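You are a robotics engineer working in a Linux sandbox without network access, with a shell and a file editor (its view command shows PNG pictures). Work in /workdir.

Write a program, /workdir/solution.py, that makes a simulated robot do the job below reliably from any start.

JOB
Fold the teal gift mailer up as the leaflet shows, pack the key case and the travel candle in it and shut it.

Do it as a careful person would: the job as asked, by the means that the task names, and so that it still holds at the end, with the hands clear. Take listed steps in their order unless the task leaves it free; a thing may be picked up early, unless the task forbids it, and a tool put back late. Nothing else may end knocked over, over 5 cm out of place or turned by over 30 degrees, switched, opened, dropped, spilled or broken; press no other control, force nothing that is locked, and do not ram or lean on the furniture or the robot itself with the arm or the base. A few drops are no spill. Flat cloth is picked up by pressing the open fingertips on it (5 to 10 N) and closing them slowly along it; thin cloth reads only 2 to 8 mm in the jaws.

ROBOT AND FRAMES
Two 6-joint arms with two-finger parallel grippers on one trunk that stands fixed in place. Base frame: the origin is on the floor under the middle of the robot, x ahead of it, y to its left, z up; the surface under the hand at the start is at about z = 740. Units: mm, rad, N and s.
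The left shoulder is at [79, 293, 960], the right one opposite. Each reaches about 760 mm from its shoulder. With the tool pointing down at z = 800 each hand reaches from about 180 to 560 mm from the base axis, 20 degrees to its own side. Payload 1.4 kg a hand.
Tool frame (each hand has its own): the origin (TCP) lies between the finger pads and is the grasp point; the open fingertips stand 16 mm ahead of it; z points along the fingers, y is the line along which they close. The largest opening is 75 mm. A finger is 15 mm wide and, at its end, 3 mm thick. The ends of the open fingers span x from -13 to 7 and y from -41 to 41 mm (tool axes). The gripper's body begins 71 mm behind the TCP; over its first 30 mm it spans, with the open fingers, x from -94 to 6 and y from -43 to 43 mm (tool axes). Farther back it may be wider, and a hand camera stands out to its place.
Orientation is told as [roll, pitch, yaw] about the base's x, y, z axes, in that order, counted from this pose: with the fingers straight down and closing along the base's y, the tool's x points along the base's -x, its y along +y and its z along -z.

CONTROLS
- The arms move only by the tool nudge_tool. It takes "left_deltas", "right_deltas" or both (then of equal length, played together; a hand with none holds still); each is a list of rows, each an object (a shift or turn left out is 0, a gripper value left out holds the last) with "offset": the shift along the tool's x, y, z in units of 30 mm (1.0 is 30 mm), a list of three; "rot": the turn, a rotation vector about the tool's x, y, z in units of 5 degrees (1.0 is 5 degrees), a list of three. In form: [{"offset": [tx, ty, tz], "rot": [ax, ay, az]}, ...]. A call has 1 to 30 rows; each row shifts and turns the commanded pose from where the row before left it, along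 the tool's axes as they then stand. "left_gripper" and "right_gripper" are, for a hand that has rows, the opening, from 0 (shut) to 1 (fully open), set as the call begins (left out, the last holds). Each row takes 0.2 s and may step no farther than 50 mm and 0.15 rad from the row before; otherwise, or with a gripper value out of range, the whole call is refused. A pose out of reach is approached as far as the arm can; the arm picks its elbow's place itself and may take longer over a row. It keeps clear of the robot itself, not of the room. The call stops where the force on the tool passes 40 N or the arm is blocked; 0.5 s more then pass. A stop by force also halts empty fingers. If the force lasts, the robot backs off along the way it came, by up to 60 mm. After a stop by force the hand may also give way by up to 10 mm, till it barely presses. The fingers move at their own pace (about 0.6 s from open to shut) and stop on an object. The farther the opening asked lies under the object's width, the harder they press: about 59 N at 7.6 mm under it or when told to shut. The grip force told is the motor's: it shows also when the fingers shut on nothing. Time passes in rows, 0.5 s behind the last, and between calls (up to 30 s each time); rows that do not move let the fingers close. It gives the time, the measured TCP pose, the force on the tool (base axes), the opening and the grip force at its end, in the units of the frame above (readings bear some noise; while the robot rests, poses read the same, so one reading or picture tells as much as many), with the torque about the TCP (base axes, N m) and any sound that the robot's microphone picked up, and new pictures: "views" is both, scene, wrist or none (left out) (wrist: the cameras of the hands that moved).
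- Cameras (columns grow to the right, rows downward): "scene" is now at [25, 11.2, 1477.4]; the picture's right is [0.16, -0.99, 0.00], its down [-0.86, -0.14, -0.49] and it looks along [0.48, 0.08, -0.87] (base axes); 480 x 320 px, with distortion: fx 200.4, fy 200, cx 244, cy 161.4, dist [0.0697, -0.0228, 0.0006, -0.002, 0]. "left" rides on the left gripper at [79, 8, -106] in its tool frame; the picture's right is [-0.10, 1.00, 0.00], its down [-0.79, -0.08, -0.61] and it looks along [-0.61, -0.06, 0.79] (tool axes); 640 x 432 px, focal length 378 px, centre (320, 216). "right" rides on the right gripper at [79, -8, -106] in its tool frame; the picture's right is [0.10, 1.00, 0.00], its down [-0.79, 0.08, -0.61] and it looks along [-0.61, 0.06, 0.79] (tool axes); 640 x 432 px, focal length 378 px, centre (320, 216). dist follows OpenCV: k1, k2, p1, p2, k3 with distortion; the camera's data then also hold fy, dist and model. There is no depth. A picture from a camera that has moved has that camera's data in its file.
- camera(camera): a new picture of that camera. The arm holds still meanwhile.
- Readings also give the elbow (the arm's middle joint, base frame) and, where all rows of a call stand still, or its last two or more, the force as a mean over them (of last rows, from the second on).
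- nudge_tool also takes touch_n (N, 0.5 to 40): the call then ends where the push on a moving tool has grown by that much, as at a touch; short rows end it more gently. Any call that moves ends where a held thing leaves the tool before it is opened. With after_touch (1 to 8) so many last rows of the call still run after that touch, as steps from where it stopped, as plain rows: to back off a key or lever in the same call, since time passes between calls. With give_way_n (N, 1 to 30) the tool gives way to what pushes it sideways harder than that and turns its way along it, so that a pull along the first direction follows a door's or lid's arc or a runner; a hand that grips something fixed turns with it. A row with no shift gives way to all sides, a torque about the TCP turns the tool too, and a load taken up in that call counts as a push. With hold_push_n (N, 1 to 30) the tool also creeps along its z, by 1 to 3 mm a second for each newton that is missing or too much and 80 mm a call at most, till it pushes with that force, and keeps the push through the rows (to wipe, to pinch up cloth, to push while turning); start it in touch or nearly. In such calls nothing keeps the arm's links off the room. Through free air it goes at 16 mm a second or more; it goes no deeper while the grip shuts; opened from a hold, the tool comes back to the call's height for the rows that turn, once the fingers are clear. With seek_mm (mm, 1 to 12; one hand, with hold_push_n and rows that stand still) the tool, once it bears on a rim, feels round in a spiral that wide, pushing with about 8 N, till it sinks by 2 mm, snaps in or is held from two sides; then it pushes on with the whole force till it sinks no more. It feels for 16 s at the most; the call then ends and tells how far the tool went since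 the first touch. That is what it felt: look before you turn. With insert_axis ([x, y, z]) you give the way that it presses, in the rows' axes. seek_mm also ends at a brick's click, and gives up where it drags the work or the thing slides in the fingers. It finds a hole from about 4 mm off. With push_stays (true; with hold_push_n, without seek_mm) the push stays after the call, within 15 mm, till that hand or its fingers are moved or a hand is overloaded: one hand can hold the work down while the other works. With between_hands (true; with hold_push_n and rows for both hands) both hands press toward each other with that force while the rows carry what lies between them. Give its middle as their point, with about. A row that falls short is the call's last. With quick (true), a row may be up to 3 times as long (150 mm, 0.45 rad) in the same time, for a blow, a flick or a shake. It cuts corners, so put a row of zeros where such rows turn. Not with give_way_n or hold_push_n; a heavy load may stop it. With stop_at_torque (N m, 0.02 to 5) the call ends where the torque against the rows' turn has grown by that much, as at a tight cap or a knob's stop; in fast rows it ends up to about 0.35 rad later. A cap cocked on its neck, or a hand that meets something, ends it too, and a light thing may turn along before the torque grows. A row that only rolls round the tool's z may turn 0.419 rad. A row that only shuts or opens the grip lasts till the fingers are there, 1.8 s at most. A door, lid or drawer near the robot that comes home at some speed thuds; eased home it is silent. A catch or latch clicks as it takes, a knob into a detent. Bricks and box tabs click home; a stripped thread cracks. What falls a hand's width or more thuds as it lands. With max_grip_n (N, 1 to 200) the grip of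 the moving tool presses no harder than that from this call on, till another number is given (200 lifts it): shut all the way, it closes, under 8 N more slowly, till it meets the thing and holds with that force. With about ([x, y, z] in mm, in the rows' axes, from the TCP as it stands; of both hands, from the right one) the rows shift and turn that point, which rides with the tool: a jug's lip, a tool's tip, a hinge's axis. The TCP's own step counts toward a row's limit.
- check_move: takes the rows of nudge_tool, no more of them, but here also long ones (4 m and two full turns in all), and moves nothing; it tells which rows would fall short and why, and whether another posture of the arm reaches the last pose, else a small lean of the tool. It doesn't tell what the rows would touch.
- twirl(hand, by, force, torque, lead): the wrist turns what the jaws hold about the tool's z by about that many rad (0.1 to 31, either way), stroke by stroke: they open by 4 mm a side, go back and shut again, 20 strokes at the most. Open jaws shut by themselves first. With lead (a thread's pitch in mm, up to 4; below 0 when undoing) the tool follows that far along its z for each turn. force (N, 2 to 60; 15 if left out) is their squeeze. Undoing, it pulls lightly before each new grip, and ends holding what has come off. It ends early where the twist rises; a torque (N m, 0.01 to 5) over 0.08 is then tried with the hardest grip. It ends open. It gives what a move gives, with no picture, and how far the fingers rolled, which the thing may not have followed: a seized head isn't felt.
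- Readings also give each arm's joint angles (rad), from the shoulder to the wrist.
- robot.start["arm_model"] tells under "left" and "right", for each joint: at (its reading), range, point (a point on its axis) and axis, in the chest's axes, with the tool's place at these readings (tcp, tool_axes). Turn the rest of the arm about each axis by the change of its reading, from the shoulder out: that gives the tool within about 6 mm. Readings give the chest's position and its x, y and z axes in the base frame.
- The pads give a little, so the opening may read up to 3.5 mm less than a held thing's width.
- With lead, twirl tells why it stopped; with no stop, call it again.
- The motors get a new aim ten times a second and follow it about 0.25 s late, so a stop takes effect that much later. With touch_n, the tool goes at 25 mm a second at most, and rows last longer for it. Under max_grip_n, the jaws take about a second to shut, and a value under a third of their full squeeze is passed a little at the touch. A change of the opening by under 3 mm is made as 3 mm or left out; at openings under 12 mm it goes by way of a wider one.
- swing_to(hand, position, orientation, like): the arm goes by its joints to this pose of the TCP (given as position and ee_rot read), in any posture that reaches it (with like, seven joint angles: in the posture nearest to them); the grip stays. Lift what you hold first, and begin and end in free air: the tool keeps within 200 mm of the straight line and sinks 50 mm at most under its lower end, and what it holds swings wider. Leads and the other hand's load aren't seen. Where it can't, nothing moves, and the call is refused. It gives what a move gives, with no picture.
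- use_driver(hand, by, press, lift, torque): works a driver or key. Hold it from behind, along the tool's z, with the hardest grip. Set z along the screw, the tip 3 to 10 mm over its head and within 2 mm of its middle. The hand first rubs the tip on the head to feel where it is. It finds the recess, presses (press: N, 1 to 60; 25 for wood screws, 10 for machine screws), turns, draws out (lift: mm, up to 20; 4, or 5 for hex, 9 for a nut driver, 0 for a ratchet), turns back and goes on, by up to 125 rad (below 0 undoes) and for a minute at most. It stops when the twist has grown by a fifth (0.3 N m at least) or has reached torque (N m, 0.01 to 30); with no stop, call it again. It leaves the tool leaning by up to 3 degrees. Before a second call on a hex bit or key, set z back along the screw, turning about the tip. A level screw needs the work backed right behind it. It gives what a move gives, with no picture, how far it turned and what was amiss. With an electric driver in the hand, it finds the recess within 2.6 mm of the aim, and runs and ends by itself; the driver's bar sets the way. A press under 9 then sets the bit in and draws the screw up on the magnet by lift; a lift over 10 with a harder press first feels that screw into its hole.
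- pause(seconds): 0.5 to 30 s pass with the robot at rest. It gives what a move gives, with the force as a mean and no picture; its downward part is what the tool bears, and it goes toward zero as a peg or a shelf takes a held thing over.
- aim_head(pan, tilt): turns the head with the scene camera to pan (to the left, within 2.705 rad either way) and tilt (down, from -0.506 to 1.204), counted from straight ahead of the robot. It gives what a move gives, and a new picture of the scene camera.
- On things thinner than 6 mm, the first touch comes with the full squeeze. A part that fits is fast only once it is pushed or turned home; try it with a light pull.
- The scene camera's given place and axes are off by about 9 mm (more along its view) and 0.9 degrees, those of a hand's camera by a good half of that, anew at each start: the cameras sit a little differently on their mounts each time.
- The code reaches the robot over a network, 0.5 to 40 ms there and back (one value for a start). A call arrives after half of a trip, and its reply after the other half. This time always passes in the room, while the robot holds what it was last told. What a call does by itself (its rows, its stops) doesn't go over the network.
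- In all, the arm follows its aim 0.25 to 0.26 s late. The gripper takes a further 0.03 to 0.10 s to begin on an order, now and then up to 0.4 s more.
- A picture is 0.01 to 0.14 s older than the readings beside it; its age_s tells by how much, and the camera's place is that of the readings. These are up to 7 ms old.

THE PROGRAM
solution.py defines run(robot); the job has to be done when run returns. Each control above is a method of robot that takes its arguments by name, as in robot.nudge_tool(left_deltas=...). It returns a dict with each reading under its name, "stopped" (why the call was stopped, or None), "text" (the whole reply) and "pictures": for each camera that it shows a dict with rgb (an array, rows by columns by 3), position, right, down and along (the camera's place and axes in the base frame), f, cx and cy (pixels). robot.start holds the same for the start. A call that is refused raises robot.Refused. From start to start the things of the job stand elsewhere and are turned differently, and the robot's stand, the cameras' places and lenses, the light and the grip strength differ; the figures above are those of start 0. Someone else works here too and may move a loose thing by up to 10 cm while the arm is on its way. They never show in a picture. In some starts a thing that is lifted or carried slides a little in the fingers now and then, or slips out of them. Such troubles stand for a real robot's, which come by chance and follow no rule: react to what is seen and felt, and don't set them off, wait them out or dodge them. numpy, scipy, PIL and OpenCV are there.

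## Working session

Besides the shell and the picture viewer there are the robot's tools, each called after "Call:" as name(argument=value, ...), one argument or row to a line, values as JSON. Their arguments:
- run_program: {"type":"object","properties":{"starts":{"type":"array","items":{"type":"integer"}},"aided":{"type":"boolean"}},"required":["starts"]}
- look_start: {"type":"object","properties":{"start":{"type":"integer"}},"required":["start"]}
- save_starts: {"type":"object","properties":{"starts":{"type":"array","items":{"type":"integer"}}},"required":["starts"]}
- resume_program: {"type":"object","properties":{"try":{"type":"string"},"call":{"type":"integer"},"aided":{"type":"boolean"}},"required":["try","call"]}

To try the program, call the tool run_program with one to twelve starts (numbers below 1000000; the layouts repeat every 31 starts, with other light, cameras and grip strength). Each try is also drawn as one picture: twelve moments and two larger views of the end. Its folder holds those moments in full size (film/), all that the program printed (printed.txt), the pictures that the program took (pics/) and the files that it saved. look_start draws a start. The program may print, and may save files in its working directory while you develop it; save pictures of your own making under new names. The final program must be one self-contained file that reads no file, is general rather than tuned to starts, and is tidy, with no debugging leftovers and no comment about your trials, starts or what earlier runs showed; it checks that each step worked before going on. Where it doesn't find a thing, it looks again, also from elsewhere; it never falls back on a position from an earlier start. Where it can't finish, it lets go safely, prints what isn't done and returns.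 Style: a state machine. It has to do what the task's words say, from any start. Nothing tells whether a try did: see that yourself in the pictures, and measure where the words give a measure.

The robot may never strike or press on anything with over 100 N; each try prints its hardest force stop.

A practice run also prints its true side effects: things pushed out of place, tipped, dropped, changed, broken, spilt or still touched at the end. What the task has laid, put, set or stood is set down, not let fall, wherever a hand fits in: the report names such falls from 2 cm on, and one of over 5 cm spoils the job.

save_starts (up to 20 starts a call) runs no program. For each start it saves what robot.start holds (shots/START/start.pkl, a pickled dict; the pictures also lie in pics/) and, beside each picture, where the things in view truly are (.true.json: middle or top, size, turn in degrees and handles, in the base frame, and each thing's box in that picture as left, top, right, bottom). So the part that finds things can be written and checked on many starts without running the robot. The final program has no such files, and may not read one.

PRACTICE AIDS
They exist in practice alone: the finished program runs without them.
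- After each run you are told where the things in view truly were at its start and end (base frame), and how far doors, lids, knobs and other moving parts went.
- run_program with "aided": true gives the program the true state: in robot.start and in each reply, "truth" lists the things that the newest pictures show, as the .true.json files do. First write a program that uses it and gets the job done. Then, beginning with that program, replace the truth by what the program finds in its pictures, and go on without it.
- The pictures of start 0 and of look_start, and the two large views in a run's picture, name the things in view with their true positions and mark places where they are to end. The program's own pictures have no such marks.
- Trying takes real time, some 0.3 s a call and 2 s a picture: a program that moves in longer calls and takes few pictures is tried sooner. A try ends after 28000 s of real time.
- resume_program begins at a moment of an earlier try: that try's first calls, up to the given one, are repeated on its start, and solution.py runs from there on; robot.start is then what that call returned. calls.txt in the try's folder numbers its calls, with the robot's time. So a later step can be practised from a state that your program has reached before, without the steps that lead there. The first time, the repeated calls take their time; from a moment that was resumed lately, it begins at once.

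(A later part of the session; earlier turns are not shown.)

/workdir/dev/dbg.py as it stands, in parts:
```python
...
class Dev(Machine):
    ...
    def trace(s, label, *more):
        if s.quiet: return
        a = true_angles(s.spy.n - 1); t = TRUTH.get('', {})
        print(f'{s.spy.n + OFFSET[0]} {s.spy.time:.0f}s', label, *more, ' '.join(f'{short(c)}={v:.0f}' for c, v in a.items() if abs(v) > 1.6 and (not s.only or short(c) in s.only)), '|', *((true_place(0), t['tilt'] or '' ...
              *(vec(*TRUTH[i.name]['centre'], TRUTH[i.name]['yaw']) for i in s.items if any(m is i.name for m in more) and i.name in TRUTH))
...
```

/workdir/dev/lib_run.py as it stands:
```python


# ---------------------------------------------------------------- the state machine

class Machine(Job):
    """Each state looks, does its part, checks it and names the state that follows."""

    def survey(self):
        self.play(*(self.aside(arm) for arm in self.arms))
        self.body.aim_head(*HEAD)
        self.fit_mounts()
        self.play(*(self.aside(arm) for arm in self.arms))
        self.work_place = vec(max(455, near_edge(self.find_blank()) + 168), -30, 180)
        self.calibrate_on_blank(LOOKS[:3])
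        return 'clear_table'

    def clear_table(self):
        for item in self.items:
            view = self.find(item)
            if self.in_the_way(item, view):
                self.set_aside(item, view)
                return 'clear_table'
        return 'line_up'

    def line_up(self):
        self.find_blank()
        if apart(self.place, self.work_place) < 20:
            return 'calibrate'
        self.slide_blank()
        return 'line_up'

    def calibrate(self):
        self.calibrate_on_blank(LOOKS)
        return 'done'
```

Call:
run_program(
  starts=[1,8,19,23],
  aided=true,
)

```text
start 1: the program ran to its end; ended at 414 s after 281 calls; force stops 0; side effects: none; picture: runs/067_start1/film.png
truly, at the start (base frame, mm): teal gift mailer middle [414.0, -82.0, 741.0], turned 76.0 degrees; key case middle [224.0, 152.0, 748.0], turned -25.0 degrees; teal gift mailer inside top [410.0, -81.0, 743.0], turned 76.0 degrees; travel candle middle [228.0, -239.0, 749.0], turned -43.0 degrees; teal gift mailer right lid wing middle [282.0, 52.0, 741.0], turned to 0.0 degrees (shut 90.0, open 0.0); teal gift mailer right back ear middle [363.0, 41.0, 741.0], turned to 0.0 degrees (shut 90.0, open 0.0); teal gift mailer left inner wall middle [369.0, -260.0, 741.0], turned to -0.0 degrees (shut 90.0, open 0.0); teal gift mailer left wall top middle [377.0, -229.0, 741.0], turned to -0.0 degrees (shut 90.0, open 0.0); teal gift mailer left back ear middle [310.0, -167.0, 741.0], turned to 0.0 degrees (shut 90.0, open 0.0); teal gift mailer left outer wall middle [385.0, -197.0, 741.0], turned to -0.0 degrees (shut 90.0, open 0.0); teal gift mailer right wall top middle [451.0, 64.0, 741.0], turned to -0.0 degrees (shut 90.0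, open 0.0); teal gift mailer right outer wall middle [443.0, 32.0, 741.0], turned to -0.0 degrees (shut 90.0, open 0.0); teal gift mailer right inner wall middle [458.0, 95.0, 741.0], turned to -0.0 degrees (shut 90.0, open 0.0); teal gift mailer left lid wing middle [234.0, -139.0, 741.0], turned to 0.0 degrees (shut 90.0, open 0.0); teal gift mailer lid middle [258.0, -43.0, 741.0], turned to -0.0 degrees (shut 90.0, open 0.0); teal gift mailer back wall middle [335.0, -63.0, 741.0], turned to -0.0 degrees (shut 90.0, open 0.0)
truly, at the end (base frame, mm): teal gift mailer middle [414.0, -82.0, 741.0], turned 76.0 degrees; key case middle [224.0, 152.0, 748.0], turned -25.0 degrees; teal gift mailer inside top [410.0, -81.0, 743.0], turned 76.0 degrees; travel candle middle [228.0, -239.0, 749.0], turned -43.0 degrees; teal gift mailer left lid wing middle [234.0, -139.0, 741.0], turned to 0.0 degrees (shut 90.0, open 0.0); teal gift mailer left back ear middle [310.0, -167.0, 741.0], turned to 0.0 degrees (shut 90.0, open 0.0); teal gift mailer left inner wall middle [369.0, -260.0, 741.0], turned to -0.0 degrees (shut 90.0, open 0.0); teal gift mailer left wall top middle [377.0, -229.0, 741.0], turned to -0.0 degrees (shut 90.0, open 0.0); teal gift mailer left outer wall middle [385.0, -197.0, 741.0], turned to -0.0 degrees (shut 90.0, open 0.0); teal gift mailer lid middle [258.0, -43.0, 741.0], turned to -0.0 degrees (shut 90.0, open 0.0); teal gift mailer back wall middle [335.0, -63.0, 741.0], turned to -0.0 degrees (shut 90.0, open 0.0); teal gift mailer tuck flap middle [185.0, -25.0, 741.0], turned to -0.0 degrees (shut 90.0, open 0.0); teal gift mailer left front ear middle [465.0, -206.0, 741.0], turned to -0.0 degrees (shut 90.0, open 0.0); teal gift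 mailer right lid wing middle [282.0, 52.0, 741.0], turned to 0.0 degrees (shut 90.0, open 0.0); teal gift mailer front wall middle [492.0, -102.0, 741.0], turned to 0.0 degrees (shut 90.0, open 0.0); teal gift mailer right back ear middle [363.0, 41.0, 741.0], turned to 0.0 degrees (shut 90.0, open 0.0)
truly, parts that move: teal gift mailer right lid wing turns from 90 (shut) to 0 (open) degrees: 0 at the start, 0 to 0 on the way, 0 at the end; teal gift mailer right back ear turns from 90 (shut) to 0 (open) degrees: 0 at the start, 0 to 0 on the way, 0 at the end; teal gift mailer left inner wall turns from 90 (shut) to 0 (open) degrees: -0 at the start, -0 to -0 on the way, -0 at the end; teal gift mailer left wall top turns from 90 (shut) to 0 (open) degrees: -0 at the start, -0 to -0 on the way, -0 at the end; teal gift mailer left back ear turns from 90 (shut) to 0 (open) degrees: 0 at the start, 0 to 0 on the way, 0 at the end; teal gift mailer left outer wall turns from 90 (shut) to 0 (open) degrees: -0 at the start, -0 to -0 on the way, -0 at the end; teal gift mailer right wall top turns from 90 (shut) to 0 (open) degrees: -0 at the start, -0 to -0 on the way, -0 at the end; teal gift mailer right outer wall turns from 90 (shut) to 0 (open) degrees: -0 at the start, -0 to -0 on the way, -0 at the end
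 749.  -43.]
243 357s close look travel candle (np.float64(80.0), 30) [ 238.8 -236.4    0. ] 0.4440903663635254  | [413.9 -82.4  75.8]  [ 228. -239.  749.  -43.]
245 360s item travel candle [ 237.9 -233.4    0. ] 0.6226534843444824  | [413.8 -82.2  75.8]  [ 228. -239.  749.  -43.]
247 364s close look travel candle (np.float64(80.0), 30) [ 238.5 -237.     0. ] 0.44345623254776  | [413.9 -82.4  75.8]  [ 228. -239.  749.  -43.]
249 368s item travel candle [ 237.9 -233.4    0. ] 0.6274006962776184  | [413.8 -82.2  75.8]  [ 228. -239.  749.  -43.]
251 371s close look travel candle (np.float64(80.0), 30) [ 238.8 -237.3    0. ] 0.44345590472221375  | [413.9 -82.4  75.8]  [ 228. -239.  749.  -43.]
253 375s item travel candle [ 237.9 -233.4    0. ] 0.6154437065124512  | [413.8 -82.2  75.8]  [ 228. -239.  749.  -43.]
255 378s close look travel candle (np.float64(80.0), 30) [ 238.8 -237.     0. ] 0.4545232355594635  | [413.9 -82.4  75.8]  [ 228. -239.  749.  -43.]
FAIL right hand out of reach, approached as far as the arm can: row 1 (row 1: the arm would meet the robot's body; short by 12.0 mm and 0.0 rad)
== clear_table 260
261 385s item travel candle [ 237.9 -234.     0. ] 0.6162128448486328  | [413.8 -82.2  75.8]  [ 228. -239.  749.  -43.]
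263 388s close look travel candle (np.float64(80.0), 30) [ 238.5 -236.4    0. ] 0.44939324259757996  | [413.9 -82.4  75.8]  [ 228. -239.  749.  -43.]
265 392s item travel candle [ 237.9 -233.4    0. ] 0.6383723616600037  | [413.8 -82.2  75.8]  [ 228. -239.  749.  -43.]
267 395s close look travel candle (np.float64(80.0), 30) [ 238.5 -236.4    0. ] 0.43429526686668396  | [413.9 -82.4  75.8]  [ 228. -239.  749.  -43.]
269 399s item travel candle [ 237.9 -233.4    0. ] 0.6342125535011292  | [413.8 -82.2  75.8]  [ 228. -239.  749.  -43.]
271 402s close look travel candle (np.float64(80.0), 30) [ 238.5 -237.3    0. ] 0.4316745102405548  | [413.9 -82.4  75.8]  [ 228. -239.  749.  -43.]
273 406s item travel candle [ 237.9 -233.4    0. ] 0.6117465496063232  | [413.8 -82.2  75.8]  [ 228. -239.  749.  -43.]
275 410s close look travel candle (np.float64(80.0), 30) [ 238.8 -237.     0. ] 0.4502273201942444  | [413.9 -82.4  75.8]  [ 228. -239.  749.  -43.]
FAIL right hand out of reach, approached as far as the arm can: row 1 (row 1: the arm would meet the robot's body; short by 7.0 mm and 0.0 rad)
FAIL right hand out of reach, approached as far as the arm can: row 1 (row 1: the arm would meet the robot's body; short by 4.0 mm and 0.017 rad)

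start 8: the program ran to its end; ended at 279 s after 158 calls; force stops 0; side effects: none; picture: runs/067_start8/film.png
truly, at the start (base frame, mm): teal gift mailer middle [348.0, -123.0, 741.0], turned 126.0 degrees; key case middle [248.0, 161.0, 748.0], turned -124.0 degrees; teal gift mailer inside top [345.0, -126.0, 743.0], turned 126.0 degrees; travel candle middle [397.0, -487.0, 749.0], turned 107.0 degrees; teal gift mailer right wall top middle [260.0, -1.0, 741.0], turned to -0.0 degrees (shut 90.0, open 0.0); teal gift mailer right inner wall middle [241.0, 25.0, 741.0], turned to -0.0 degrees (shut 90.0, open 0.0); teal gift mailer right outer wall middle [279.0, -28.0, 741.0], turned to -0.0 degrees (shut 90.0, open 0.0); teal gift mailer right front ear middle [349.0, 10.0, 741.0], turned to -0.0 degrees (shut 90.0, open 0.0); teal gift mailer right back ear middle [221.0, -83.0, 741.0], turned to 0.0 degrees (shut 90.0, open 0.0); teal gift mailer left lid wing middle [275.0, -297.0, 741.0], turned to 0.0 degrees (shut 90.0, open 0.0); teal gift mailer front wall middle [413.0, -76.0, 741.0], turned to 0.0 degrees (shut 90.0, open 0.0); teal gift mailer left back ear middle [346.0, -257.0, 741.0], turned to 0.0 degrees (shut 90.0, open 0.0); teal gift mailer back wall middle [282.0, -171.0, 741.0], turned to -0.0 degrees (shut 90.0, open 0.0); teal gift mailer right lid wing middle [160.0, -138.0, 741.0], turned to 0.0 degrees (shut 90.0, open 0.0); teal gift mailer left inner wall middle [455.0, -271.0, 741.0], turned to -0.0 degrees (shut 90.0, open 0.0); teal gift mailer left wall top middle [436.0, -245.0, 741.0], turned to -0.0 degrees (shut 90.0, open 0.0)
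truly, at the end (base frame, mm): teal gift mailer middle [485.0, -30.0, 742.0], turned 160.0 degrees; key case middle [390.0, 374.0, 748.0], turned 1.0 degrees; teal gift mailer inside top [483.0, -34.0, 743.0], turned 160.0 degrees; travel candle middle [397.0, -487.0, 749.0], turned 107.0 degrees; teal gift mailer tuck flap middle [404.0, -252.0, 742.0], turned to 0.1 degrees (shut 90.0, open 0.0); teal gift mailer lid middle [430.0, -181.0, 741.0], turned to 0.0 degrees (shut 90.0, open 0.0); teal gift mailer right lid wing middle [337.0, -148.0, 742.0], turned to 0.1 degrees (shut 90.0, open 0.0); teal gift mailer left lid wing middle [523.0, -215.0, 742.0], turned to 0.1 degrees (shut 90.0, open 0.0); mailer leaflet middle [642.0, 266.0, 873.0], turned -101.0 degrees; teal gift mailer back wall middle [457.0, -107.0, 742.0], turned to -0.0 degrees (shut 90.0, open 0.0); teal gift mailer right front ear middle [411.0, 81.0, 742.0], turned to 0.0 degrees (shut 90.0, open 0.0); teal gift mailer right back ear middle [357.0, -69.0, 742.0], turned to 0.1 degrees (shut 90.0, open 0.0); teal gift mailer left back ear middle [559.0, -142.0, 742.0], turned to 0.1 degrees (shut 90.0, open 0.0); teal gift mailer right inner wall middle [313.0, 32.0, 742.0], turned to 0.0 degrees (shut 90.0, open 0.0)
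truly, parts that move: teal gift mailer right wall top turns from 90 (shut) to 0 (open) degrees: -0 at the start, -0 to -0 on the way, 0 at the end; teal gift mailer right inner wall turns from 90 (shut) to 0 (open) degrees: -0 at the start, -0 to -0 on the way, 0 at the end; teal gift mailer right outer wall turns from 90 (shut) to 0 (open) degrees: -0 at the start, -0 to -0 on the way, 0 at the end; teal gift mailer right front ear turns from 90 (shut) to 0 (open) degrees: -0 at the start, -0 to -0 on the way, 0 at the end; teal gift mailer right back ear turns from 90 (shut) to 0 (open) degrees: 0 at the start, 0 to 0.1 on the way, 0.1 at the end; teal gift mailer left lid wing turns from 90 (shut) to 0 (open) degrees: 0 at the start, 0 to 0.1 on the way, 0.1 at the end; teal gift mailer front wall turns from 90 (shut) to 0 (open) degrees: 0 at the start, 0 to 0.1 on the way, 0 at the end; teal gift mailer left back ear turns from 90 (shut) to 0 (open) degrees: 0 at the start, 0 to 0.1 on the way, 0.1 at the end
[ 393.  -486.9    0. ] 0.7474072575569153  | [ 348.1 -123.1  125.8]  [ 397. -487.  749.  107.]
66 84s item key case [249.  161.4  55.5] 0.8294327855110168  | [ 348.1 -123.1  125.8]  [ 248.  161.  748. -124.]
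68 90s close look key case (np.float64(-124.5), 30) [249.9 159.   55.5] 0.6180496215820312  | [ 347.9 -123.1  125.9]  [ 248.  161.  748. -124.]
74 97s gripped [251.3 165.9 744.8] 43.3  | [ 347.9 -123.1  125.9] 
79 108s set aside [396. 376.] 0.0  | [ 348.1 -123.1  125.8] 
== clear_table 80
81 110s item travel candle [ 393.  -486.9    0. ] 0.7561872005462646  | [ 348.1 -123.1  125.8]  [ 397. -487.  749.  107.]
82 110s item key case [393.9 372.    0. ] 0.8309985995292664  | [ 348.1 -123.1  125.8]  [390. 374. 748.   1.]
== line_up 82
83 110s blank [ 346.3 -123.5  125.4] 0.8004618937644342 0.9915492957746479  | [ 348.1 -123.1  125.8] 
== line_up 87
88 123s blank [466.4 -64.1 134. ] 0.9132518942322561 0.9956427015250545  | [468.1 -63.  134.3] 
== line_up 92
93 134s blank [473.6 -48.1 143.3] 0.9077468042507315 0.9934640522875817  | [474.7 -46.2 143.9] 
== line_up 97
98 146s blank [477.1 -43.3 146.8] 0.9038965039273064 0.9956331877729258  | [478.  -41.9 147. ] 
== line_up 102
103 157s blank [478.2 -40.3 149.5] 0.9028439661798616 0.9956331877729258  | [479.3 -38.7 150.1] 
== line_up 107
108 168s blank [480.9 -38.4 151.2] 0.9029976940814758 0.9956236323851203  | [482.1 -36.8 152. ] 
== line_up 112
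113 180s blank [484.3 -36.3 152.9] 0.9021387905831666 0.9956236323851203  | [485.1 -35.  153.1] 
== line_up 117
118 190s blank [483.2 -35.2 154.2] 0.9036774888444377 0.9956140350877193  | [483.9 -33.2 155. ] 
== line_up 122
123 201s blank [482.6 -34.7 154.9] 0.9049084474534543 0.9934065934065934  | [483.9 -33.2 155. ] 
== line_up 127
128 212s blank [483.  -33.9 155.6] 0.9030620095399292 0.9977973568281938  | [484. -32. 156.] 
== line_up 132
133 223s blank [481.8 -33.8 156.3] 0.9015233112786583 0.9934640522875817  | [483.1 -31.8 157. ] 
== line_up 137
138 234s blank [482.6 -32.9 157. ] 0.902754269887675 0.9956331877729258  | [484.  -31.3 157.1] 
== line_up 142
143 245s blank [482.6 -32.5 157.6] 0.8992152638867518 0.9978070175438597  | [483.7 -31.2 157.8] 
== line_up 147
148 257s blank [482.5 -32.4 158.4] 0.9040715607649599 0.9978213507625272  | [483.8 -31.  158.8] 
== line_up 152
153 268s blank [482.4 -31.7 159.1] 0.9048426896977174 0.9978260869565218  | [483.2 -29.8 160.1] 
158 279s blank [483.6 -32.  159.7] 0.904688463911166 0.9978070175438597  | [484.8 -30.3 160. ]

start 19: the program crashed; ended at 63 s after 47 calls; force stops 0; side effects: none; picture: runs/067_start19/film.png
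truly, at the start (base frame, mm): teal gift mailer middle [397.0, -67.0, 741.0], turned -107.0 degrees; key case middle [350.0, 156.0, 748.0], turned 95.0 degrees; teal gift mailer inside top [400.0, -68.0, 743.0], turned -107.0 degrees; travel candle middle [213.0, -180.0, 749.0], turned -44.0 degrees; teal gift mailer left front ear middle [351.0, 59.0, 741.0], turned to -0.0 degrees (shut 90.0, open 0.0); teal gift mailer right front ear middle [290.0, -147.0, 741.0], turned to -0.0 degrees (shut 90.0, open 0.0); teal gift mailer right wall top middle [354.0, -211.0, 741.0], turned to -0.0 degrees (shut 90.0, open 0.0); teal gift mailer right outer wall middle [363.0, -180.0, 741.0], turned to -0.0 degrees (shut 90.0, open 0.0); teal gift mailer right inner wall middle [345.0, -242.0, 741.0], turned to -0.0 degrees (shut 90.0, open 0.0); teal gift mailer left wall top middle [439.0, 78.0, 741.0], turned to -0.0 degrees (shut 90.0, open 0.0); teal gift mailer left outer wall middle [430.0, 46.0, 741.0], turned to -0.0 degrees (shut 90.0, open 0.0); teal gift mailer left inner wall middle [449.0, 109.0, 741.0], turned to -0.0 degrees (shut 90.0, open 0.0); teal gift mailer front wall middle [319.0, -44.0, 741.0], turned to 0.0 degrees (shut 90.0, open 0.0); teal gift mailer right back ear middle [442.0, -192.0, 741.0], turned to 0.0 degrees (shut 90.0, open 0.0); teal gift mailer left back ear middle [503.0, 14.0, 741.0], turned to 0.0 degrees (shut 90.0, open 0.0); teal gift mailer back wall middle [474.0, -90.0, 741.0], turned to -0.0 degrees (shut 90.0, open 0.0)
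truly, at the end (base frame, mm): teal gift mailer middle [397.0, -67.0, 741.0], turned -107.0 degrees; key case middle [350.0, 156.0, 748.0], turned 95.0 degrees; teal gift mailer inside top [400.0, -68.0, 743.0], turned -107.0 degrees; travel candle middle [213.0, -180.0, 749.0], turned -44.0 degrees; teal gift mailer right front ear middle [290.0, -147.0, 741.0], turned to -0.0 degrees (shut 90.0, open 0.0); teal gift mailer right inner wall middle [345.0, -242.0, 741.0], turned to -0.0 degrees (shut 90.0, open 0.0); teal gift mailer right wall top middle [354.0, -211.0, 741.0], turned to -0.0 degrees (shut 90.0, open 0.0); teal gift mailer right outer wall middle [363.0, -180.0, 741.0], turned to -0.0 degrees (shut 90.0, open 0.0); teal gift mailer front wall middle [319.0, -44.0, 741.0], turned to 0.0 degrees (shut 90.0, open 0.0); teal gift mailer right back ear middle [442.0, -192.0, 741.0], turned to 0.0 degrees (shut 90.0, open 0.0); teal gift mailer back wall middle [474.0, -90.0, 741.0], turned to -0.0 degrees (shut 90.0, open 0.0); teal gift mailer left front ear middle [351.0, 59.0, 741.0], turned to -0.0 degrees (shut 90.0, open 0.0); teal gift mailer right lid wing middle [523.0, -207.0, 741.0], turned to 0.0 degrees (shut 90.0, open 0.0); teal gift mailer left outer wall middle [430.0, 46.0, 741.0], turned to -0.0 degrees (shut 90.0, open 0.0); teal gift mailer lid middle [550.0, -112.0, 741.0], turned to -0.0 degrees (shut 90.0, open 0.0); teal gift mailer left wall top middle [439.0, 78.0, 741.0], turned to -0.0 degrees (shut 90.0, open 0.0)
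truly, parts that move: teal gift mailer left front ear turns from 90 (shut) to 0 (open) degrees: -0 at the start, -0 to -0 on the way, -0 at the end; teal gift mailer right front ear turns from 90 (shut) to 0 (open) degrees: -0 at the start, -0 to -0 on the way, -0 at the end; teal gift mailer right wall top turns from 90 (shut) to 0 (open) degrees: -0 at the start, -0 to -0 on the way, -0 at the end; teal gift mailer right outer wall turns from 90 (shut) to 0 (open) degrees: -0 at the start, -0 to -0 on the way, -0 at the end; teal gift mailer right inner wall turns from 90 (shut) to 0 (open) degrees: -0 at the start, -0 to -0 on the way, -0 at the end; teal gift mailer left wall top turns from 90 (shut) to 0 (open) degrees: -0 at the start, -0 to -0 on the way, -0 at the end; teal gift mailer left outer wall turns from 90 (shut) to 0 (open) degrees: -0 at the start, -0 to -0 on the way, -0 at the end; teal gift mailer left inner wall turns from 90 (shut) to 0 (open) degrees: -0 at the start, -0 to -0 on the way, -0 at the end
True  | [ 396.7  -66.5 -106.8] 
7 7s blank [ 397.9  -68.8 -106.4] 0.9092434411226358 0.9934497816593887  | [ 397.   -66.9 -107.1] 
22 30s blank [ 397.8  -68.8 -106.4] 0.9086333129957291 0.9956331877729258  | [ 397.   -66.9 -107.1] 
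22 30s calibrated [3, 3] [ 397.8  -69.  -108.3] 4.143614984870588  | [ 397.   -66.9 -107.1] 
FAIL the pictures of the blank do not agree
== survey 24
28 35s blank [ 397.8  -68.8 -106.4] 0.9095485051860891 0.9956427015250545  | [ 397.   -66.9 -107.1] 
43 58s blank [ 397.8  -68.9 -106.4] 0.9098535692495424 0.9934640522875817  | [ 397.   -66.9 -107.1] 
43 58s calibrated [3, 3] [ 397.7  -70.3 -107.6] 1.7659747900718066  | [ 397.   -66.9 -107.1] 
== clear_table 43
44 58s item travel candle [ 213. -180.    0.] 0.7936730980873108  | [ 397.   -66.9 -107.1]  [ 213. -180.  749.  -44.]
Traceback (most recent call last):
  File "solution.py", line 1503, in run
    try: experiment(job)
         ~~~~~~~~~~^^^^^
  File "solution.py", line 1510, in experiment
    try: state = getattr(j, state)()
                 ~~~~~~~~~~~~~~~~~^^
  File "solution.py", line 1429, in clear_table
    self.set_aside(item, view)
    ~~~~~~~~~~~~~~^^^^^^^^^^^^
  File "solution.py", line 1033, in set_aside
    arm, heading, lean = self.pick(item, (30, 20, 40, 10, 50, 0, -12, -22))
                         ~~~~~~~~~^^^^^^^^^^^^^^^^^^^^^^^^^^^^^^^^^^^^^^^^^
  File "solution.py", line 986, in pick
    self.play(arm.path(75).over(above, 100), self.aside(self.other(arm)))
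    ~~~~~~~~~^^^^^^^^^^^^^^^^^^^^^^^^^^^^^^^^^^^^^^^^^^^^^^^^^^^^^^^^^^^^
  File "solution.py", line 734, in play
    self.restart(arm, 'now the measured' in why)
    ~~~~~~~~~~~~^^^^^^^^^^^^^^^^^^^^^^^^^^^^^^^^
  File "solution.py", line 745, in restart
    self.note(self.robot.swing_to(hand=arm.name, position=position, orientation=orientation, like=joints))
              ~~~~~~~~~~~~~~~~~~~^^^^^^^^^^^^^^^^^^^^^^^^^^^^^^^^^^^^^^^^^^^^^^^^^^^^^^^^^^^^^^^^^^^^^^^^
  File "solution.py", line 1464, in call
    r = getattr(s.r, name)(**kw); s.n += 1; s.eat(r)
Refused: it found no way there; nothing moved

start 23: the program ran to its end; ended at 284 s after 155 calls; force stops 0; side effects: none; picture: runs/067_start23/film.png
truly, at the start (base frame, mm): teal gift mailer middle [513.0, -48.0, 741.0], turned 49.0 degrees; key case middle [422.0, 293.0, 748.0], turned -88.0 degrees; teal gift mailer inside top [510.0, -46.0, 743.0], turned 49.0 degrees; travel candle middle [692.0, -271.0, 749.0], turned 175.0 degrees; teal gift mailer tuck flap middle [335.0, 107.0, 741.0], turned to -0.0 degrees (shut 90.0, open 0.0); teal gift mailer lid middle [392.0, 57.0, 741.0], turned to -0.0 degrees (shut 90.0, open 0.0); teal gift mailer left lid wing middle [327.0, -17.0, 741.0], turned to 0.0 degrees (shut 90.0, open 0.0); teal gift mailer right lid wing middle [457.0, 131.0, 741.0], turned to 0.0 degrees (shut 90.0, open 0.0); teal gift mailer back wall middle [452.0, 5.0, 741.0], turned to -0.0 degrees (shut 90.0, open 0.0); teal gift mailer left back ear middle [382.0, -77.0, 741.0], turned to 0.0 degrees (shut 90.0, open 0.0); teal gift mailer right back ear middle [524.0, 85.0, 741.0], turned to 0.0 degrees (shut 90.0, open 0.0); teal gift mailer left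 outer wall middle [435.0, -137.0, 741.0], turned to -0.0 degrees (shut 90.0, open 0.0); teal gift mailer right outer wall middle [591.0, 40.0, 741.0], turned to -0.0 degrees (shut 90.0, open 0.0); teal gift mailer left wall top middle [413.0, -162.0, 741.0], turned to -0.0 degrees (shut 90.0, open 0.0); teal gift mailer right wall top middle [612.0, 65.0, 741.0], turned to -0.0 degrees (shut 90.0, open 0.0); teal gift mailer left inner wall middle [392.0, -186.0, 741.0], turned to -0.0 degrees (shut 90.0, open 0.0)
truly, at the end (base frame, mm): teal gift mailer middle [529.0, -30.0, 742.0], turned 147.0 degrees; key case middle [422.0, 293.0, 748.0], turned -88.0 degrees; teal gift mailer inside top [527.0, -34.0, 743.0], turned 147.0 degrees; travel candle middle [399.0, -388.0, 749.0], turned 174.0 degrees; teal gift mailer tuck flap middle [401.0, -229.0, 742.0], turned to 0.0 degrees (shut 90.0, open 0.0); teal gift mailer lid middle [442.0, -165.0, 742.0], turned to 0.0 degrees (shut 90.0, open 0.0); teal gift mailer left lid wing middle [525.0, -219.0, 742.0], turned to 0.1 degrees (shut 90.0, open 0.0); teal gift mailer right lid wing middle [359.0, -112.0, 742.0], turned to 0.1 degrees (shut 90.0, open 0.0); teal gift mailer right inner wall middle [375.0, 68.0, 742.0], turned to 0.0 degrees (shut 90.0, open 0.0); teal gift mailer right front ear middle [481.0, 95.0, 742.0], turned to 0.0 degrees (shut 90.0, open 0.0); teal gift mailer back wall middle [485.0, -99.0, 742.0], turned to -0.0 degrees (shut 90.0, open 0.0); teal gift mailer right wall top middle [402.0, 51.0, 742.0], turned to 0.0 degrees (shut 90.0, open 0.0); teal gift mailer left back ear middle [576.0, -155.0, 742.0], turned to 0.1 degrees (shut 90.0, open 0.0); teal gift mailer right back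 ear middle [395.0, -39.0, 742.0], turned to 0.1 degrees (shut 90.0, open 0.0); teal gift mailer right outer wall middle [430.0, 33.0, 742.0], turned to 0.0 degrees (shut 90.0, open 0.0)
truly, parts that move: teal gift mailer tuck flap turns from 90 (shut) to 0 (open) degrees: -0 at the start, -0 to -0 on the way, 0 at the end; teal gift mailer lid turns from 90 (shut) to 0 (open) degrees: -0 at the start, -0 to 0.1 on the way, 0 at the end; teal gift mailer left lid wing turns from 90 (shut) to 0 (open) degrees: 0 at the start, 0 to 0.1 on the way, 0.1 at the end; teal gift mailer right lid wing turns from 90 (shut) to 0 (open) degrees: 0 at the start, 0 to 0.1 on the way, 0.1 at the end; teal gift mailer back wall turns from 90 (shut) to 0 (open) degrees: -0 at the start, -0 to -0 on the way, -0 at the end; teal gift mailer left back ear turns from 90 (shut) to 0 (open) degrees: 0 at the start, 0 to 0.1 on the way, 0.1 at the end; teal gift mailer right back ear turns from 90 (shut) to 0 (open) degrees: 0 at the start, 0 to 0.1 on the way, 0.1 at the end; teal gift mailer left outer wall turns from 90 (shut) to 0 (open) degrees: -0 at the start, -0 to 0.1 on the way, 0 at the end
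4(-88.5), 30) [288.9 203.1 -88.5] 0.43163320422172546  | [513.  -48.5  49. ]  [422. 293. 748. -88.]
71 102s item key case [420.6 291.6 -88.5] 0.8447170257568359  | [513. -48.  49.]  [422. 293. 748. -88.]
73 106s close look key case (np.float64(-88.5), 30) [289.2 207.9 -88.5] 0.4308474659919739  | [513.  -48.5  49. ]  [422. 293. 748. -88.]
75 110s item key case [420.6 291.9 -88.5] 0.8492987751960754  | [513. -48.  49.]  [422. 293. 748. -88.]
FAIL the key case is not where it was seen
== clear_table 77
78 111s item travel candle [ 396.  -388.5    0. ] 0.8327823281288147  | [513. -48.  49.]  [ 399. -388.  749.  174.]
79 111s item key case [420.6 292.2 -88.5] 0.8507531881332397  | [513. -48.  49.]  [422. 293. 748. -88.]
== line_up 79
80 111s blank [509.6 -49.3  48.6] 0.9163076923076923 0.9217002237136466  | [513. -48.  49.] 
== line_up 84
85 122s blank [ 502.5 -104.7   50.3] 0.9170769230769231 0.8869179600886918  | [ 505.6 -104.1   50.1] 
== line_up 89
90 134s blank [ 516.2 -105.9   64.4] 0.9174100276837897 0.8827586206896552  | [ 519.7 -105.    64.8] 
== line_up 94
95 145s blank [521.9 -96.   77.8] 0.9106813996316758 0.8819599109131403  | [525.2 -95.4  78.1] 
== line_up 99
100 157s blank [525.7 -86.7  88.3] 0.9042034724337497 0.8933333333333333  | [529.4 -85.8  88.3] 
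== line_up 104
105 168s blank [524.2 -78.   97.7] 0.910988336402701 0.8816964285714286  | [528.  -77.2  97.8] 
== line_up 109
110 180s blank [524.9 -68.8 105.9] 0.9069270674397315 0.883668903803132  | [528.4 -68.  106.1] 
== line_up 114
115 192s blank [522.4 -60.8 115.6] 0.9166410335281452 0.8944954128440367  | [525.8 -60.1 115.6] 
== line_up 119
120 203s blank [521.9 -55.6 122.5] 0.9100846805234796 0.9204545454545454  | [525.3 -54.8 122.7] 
== line_up 124
125 215s blank [521.3 -50.2 128.7] 0.9141274238227147 0.9463087248322147  | [524.2 -49.4 128.9] 
== line_up 129
130 226s blank [524.  -43.8 133. ] 0.9166537807329519 0.9757174392935982  | [526.9 -43.2 132.9] 
== line_up 134
135 237s blank [524.3 -39.6 136.7] 0.9174269367558373 0.9847494553376906  | [527.2 -39.2 136.9] 
== line_up 139
140 249s blank [525.  -36.4 139.6] 0.9115112342259156 0.9956331877729258  | [528.2 -35.9 139.8] 
== line_up 144
145 261s blank [525.5 -34.2 142.3] 0.909818405663281 0.9956427015250545  | [528.8 -33.4 142.3] 
== line_up 149
150 272s blank [524.6 -32.5 145. ] 0.9129832126905899 0.9934354485776805  | [527.6 -31.8 145. ] 
155 284s blank [525.7 -31.1 147.1] 0.9097489604189126 0.9934924078091106  | [529.  -30.5 147.2]
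```

```bash
cd /workdir
python3 - <<'E'
import pickle
for r in ('067_start1','067_start19'):
    log,pics=pickle.load(open(f'runs/{r}/log.pkl','rb'))
    e=[e for e in log if 'out of reach' in e['reply'].get('text','')][0]
    print(e['n'],e['reply']['text'][:900]);print({k:v for k,v in e['reply'].items() if k not in('text','truth') and not k.startswith('left')})
E
grep -n "calibrated\|mount\|close look" runs/067_start*/printed.txt | cut -c6-150 | awk 'NR<=8 || /calibrated|mount/ || /start(8|23)/' | head -40; ls runs/067_start23/pics | grep -v json | tr '\n' ' '
```

```text
59 time: 82.8
left_position: [288.5, 485.3, 995.8]
left_ee_rot: [-0.012, -0.024, -0.146]
left_contact_force: [-1.8, -1.4, -1.3]
left_ft_torque: [-0.04, 0.03, -0.03]
left_width: 75.0
left_grasp_force: 0.1
left_joint angles: [-0.595, 0.197, 0.0, 1.541, 1.395, 1.545, -0.742]
left_elbow: [118.9, 339.8, 1219.0]
right_position: [225.2, -239.2, 826.6]
right_ee_rot: [0.021, -0.527, 1.383]
right_contact_force: [0.6, -0.8, 1.9]
right_ft_torque: [-0.06, 0.06, -0.05]
right_width: 75.0
right_grasp_force: 0.1
right_joint angles: [0.094, -0.283, 0.0, 2.719, 0.567, 1.059, -1.258]
right_elbow: [7.0, -305.0, 1213.8]
right hand out of reach, approached as far as the arm can: row 1 (row 1: the arm would meet the robot's body; short by 11.0 mm and 0.0 rad)
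right joints allow a turn about the tool's z of: [1.222, 0.0]
chest position: [0.1, 0.1, 959.8]
chest axes: [[1.0, 0.0, 0.0], [0.0, 1.0, 0.0], [0.0, 0.0, 1.0
{'stopped': None, 'time': 82.8, 'right_position': [225.2, -239.2, 826.6], 'right_ee_rot': [0.021, -0.527, 1.383], 'right_contact_force': [0.6, -0.8, 1.9], 'right_ft_torque': [-0.06, 0.06, -0.05], 'right_width': 75.0, 'right_grasp_force': 0.1, 'right_joint angles': [0.094, -0.283, 0.0, 2.719, 0.567, 1.059, -1.258], 'right_elbow': [7.0, -305.0, 1213.8], 'right hand out of reach, approached as far as the arm can': "row 1 (row 1: the arm would meet the robot's body; short by 11.0 mm and 0.0 rad)", "right joints allow a turn about the tool's z of": [1.222, 0.0], 'chest position': [0.1, 0.1, 959.8], 'chest axes': [[1.0, 0.0, 0.0], [0.0, 1.0, 0.0], [0.0, 0.0, 1.0]], 'head pan, tilt': [0.0, 1.052]}
45 time: 62.0
left_position: [268.6, 493.1, 996.5]
left_ee_rot: [-0.024, 0.077, -0.016]
left_contact_force: [-1.8, -3.2, -1.9]
left_ft_torque: [0.02, -0.02, 0.07]
left_width: 75.0
left_grasp_force: 0.0
left_joint angles: [-0.637, 0.244, 0.0, 1.501, 1.473, 1.597, -0.651]
left_elbow: [127.0, 350.0, 1216.1]
right_position: [209.4, -175.5, 846.0]
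right_ee_rot: [-0.049, 0.181, 1.4]
right_contact_force: [-1.6, -2.7, 1.0]
right_ft_torque: [0.02, 0.02, -0.01]
right_width: 75.0
right_grasp_force: 0.0
right_joint angles: [0.911, 0.134, 0.0, 2.297, 0.846, 1.7, -0.485]
right_elbow: [94.0, -255.9, 1222.1]
right hand out of reach, approached as far as the arm can: row 13 (row 13: the arm would meet the robot's body; short by 14.0 mm and 0.017 rad)
left joints allow a turn about the tool's z of: [1.396, -2.793]
right joints allow a turn about the tool's z of: [2.793, 0.0]
chest position: [0.0, -0.3, 959.9
{'stopped': None, 'time': 62.0, 'right_position': [209.4, -175.5, 846.0], 'right_ee_rot': [-0.049, 0.181, 1.4], 'right_contact_force': [-1.6, -2.7, 1.0], 'right_ft_torque': [0.02, 0.02, -0.01], 'right_width': 75.0, 'right_grasp_force': 0.0, 'right_joint angles': [0.911, 0.134, 0.0, 2.297, 0.846, 1.7, -0.485], 'right_elbow': [94.0, -255.9, 1222.1], 'right hand out of reach, approached as far as the arm can': "row 13 (row 13: the arm would meet the robot's body; short by 14.0 mm and 0.017 rad)", "right joints allow a turn about the tool's z of": [2.793, 0.0], 'chest position': [0.0, -0.3, 959.9], 'chest axes': [[1.0, 0.0, 0.0], [0.0, 1.0, 0.0], [0.0, 0.0, 1.0]], 'head pan, tilt': [0.0, 1.049]}
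067_start1/printed.txt:2:4 5s mount [  79.     9.3 -101.4] True  | [413.9 -82.4  75.8] 
067_start1/printed.txt:3:5 5s mount [ 76.   -7.5 -96.8] True  | [413.9 -82.4  75.8] 
067_start1/printed.txt:6:22 29s calibrated [3, 3] [423.  -76.2  76.1] 6.458815277503454  | [413.8 -82.2  75.8] 
067_start1/printed.txt:11:43 56s calibrated [3, 3] [422.5 -75.8  76. ] 1.933257282762558  | [413.8 -82.2  75.8] 
067_start1/printed.txt:14:46 61s close look travel candle (np.float64(80.0), 30) [ 238.5 -236.7    0. ] 0.448531836271286  | [413.9 -82.4  75.8] 
067_start1/printed.txt:16:50 68s close look travel candle (np.float64(80.0), 30) [ 238.5 -236.4    0. ] 0.4414028227329254  | [413.9 -82.4  75.8]
067_start1/printed.txt:18:54 75s close look travel candle (np.float64(80.0), 30) [ 238.8 -237.     0. ] 0.4439828097820282  | [413.9 -82.4  75.8]
067_start1/printed.txt:20:58 82s close look travel candle (np.float64(80.0), 30) [ 238.5 -236.4    0. ] 0.4553362727165222  | [413.9 -82.4  75.8]
067_start19/printed.txt:2:4 5s mount [  87.4    8.2 -107.4] True  | [ 396.7  -66.5 -106.8] 
067_start19/printed.txt:3:5 5s mount [  79.3   -8.9 -104.5] True  | [ 396.7  -66.5 -106.8] 
067_start19/printed.txt:6:22 30s calibrated [3, 3] [ 397.8  -69.  -108.3] 4.143614984870588  | [ 397.   -66.9 -107.1] 
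067_start19/printed.txt:11:43 58s calibrated [3, 3] [ 397.7  -70.3 -107.6] 1.7659747900718066  | [ 397.   -66.9 -107.1] 
067_start23/printed.txt:2:4 5s mount [  81.5    9.  -109.3] True  | [512.9 -48.3  49.1] 
067_start23/printed.txt:3:5 5s mount [  82.8   -9.6 -106. ] True  | [512.9 -48.3  49.1] 
067_start23/printed.txt:6:22 30s calibrated [3, 3] [510.4 -49.8  48.9] 3.4987608634375555  | [513. -48.  49.] 
067_start23/printed.txt:11:43 57s calibrated [3, 3] [509.9 -49.2  48.5] 1.055300863162236  | [513. -48.  49.] 
067_start23/printed.txt:14:46 62s close look travel candle (np.float64(0.0), 40) [ 695.7 -272.1    0. ] 0.5167207717895508  | [513.  -48.4  49. ]
067_start23/printed.txt:20:61 82s close look key case (np.float64(-88.5), 30) [288.9 206.4 -88.5] 0.4296649694442749  | [513.  -48.5  49. ]  [422
067_start23/printed.txt:22:65 90s close look key case (np.float64(-90.0), 30) [288.  202.5 -90. ] 0.42256709933280945  | [513.  -48.5  49. ]  [42
067_start23/printed.txt:24:69 98s close look key case (np.float64(-88.5), 30) [288.9 203.1 -88.5] 0.43163320422172546  | [513.  -48.5  49. ]  [42
067_start23/printed.txt:26:73 106s close look key case (np.float64(-88.5), 30) [289.2 207.9 -88.5] 0.4308474659919739  | [513.  -48.5  49. ]  [42
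067_start8/printed.txt:2:4 6s mount [  79.5   11.2 -105.1] True  | [ 348.1 -123.1  125.8] 
067_start8/printed.txt:3:5 6s mount [  76.2   -7.2 -105.1] True  | [ 348.1 -123.1  125.8] 
067_start8/printed.txt:6:22 30s calibrated [3, 3] [ 351.4 -123.2  125.6] 3.222924883026744  | [ 348.1 -123.1  125.8] 
067_start8/printed.txt:11:43 57s calibrated [3, 3] [ 352.4 -123.5  125.3] 2.5270531056523398  | [ 348.1 -123.1  125.8] 
067_start8/printed.txt:16:64 84s calibrated [3, 3] [ 346.4 -123.7  125.4] 0.6426802759195451  | [ 348.1 -123.1  125.8] 
067_start8/printed.txt:20:68 90s close look key case (np.float64(-124.5), 30) [249.9 159.   55.5] 0.6180496215820312  | [ 347.9 -123.1  125.9]  [
000_left.png 000_right.png 000_scene.png 002_scene.png 004_left.png 005_right.png 007_scene.png 009_left.png 011_left.png 014_left.png 018_right.png 020_right.png 022_right.png 025_scene.png 029_scene.png 031_scene.png 033_left.png 035_left.png 038_left.png 042_right.png 044_right.png 046_right.png 049_scene.png 050_scene.png 052_right.png 067_scene.png 068_scene.png 070_left.png 073_scene.png 075_left.png 078_scene.png 080_left.png 083_scene.png 085_left.png 088_scene.png 091_scene.png 092_scene.png 093_scene.png 099_scene.png 105_scene.png 111_scene.png 117_scene.png 123_scene.png 129_scene.png 135_scene.png 141_scene.png 147_scene.png 153_scene.png 158_scene.png 163_scene.png 168_scene.png 173_scene.png 178_scene.png 
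```

```bash
cd /workdir; python3 - <<'E'
import cv2,numpy as np,glob
fs=['runs/067_start23/pics/052_right.png','runs/067_start23/pics/070_left.png',sorted(glob.glob('runs/067_start1/pics/*right.png'))[8],sorted(glob.glob('runs/067_start8/pics/*left.png'))[-1]]
ims=[cv2.imread(f) for f in fs];print(fs)
cv2.imwrite('v/a.png',np.vstack([np.hstack(ims[:2]),np.hstack(ims[2:])]))
E
sed -n '44,64p' runs/067_start23/calls.txt | cut -c1-110
```

```text
['runs/067_start23/pics/052_right.png', 'runs/067_start23/pics/070_left.png', 'runs/067_start1/pics/052_right.png', 'runs/067_start8/pics/077_left.png']
44 58.0 s camera
45 61.5 s nudge_tool
46 61.5 s camera
47 62.8 s nudge_tool
48 63.5 s nudge_tool
49 64.3 s nudge_tool
50 65.2 s nudge_tool
51 66.6 s nudge_tool
52 68.9 s nudge_tool
53 69.9 s nudge_tool
54 73.6 s nudge_tool
55 74.8 s nudge_tool
56 75.9 s nudge_tool
57 78.3 s nudge_tool
58 78.3 s camera
59 78.5 s camera
60 82.5 s nudge_tool
61 82.5 s camera
62 86.3 s nudge_tool
63 86.4 s camera
64 90.2 s nudge_tool
```

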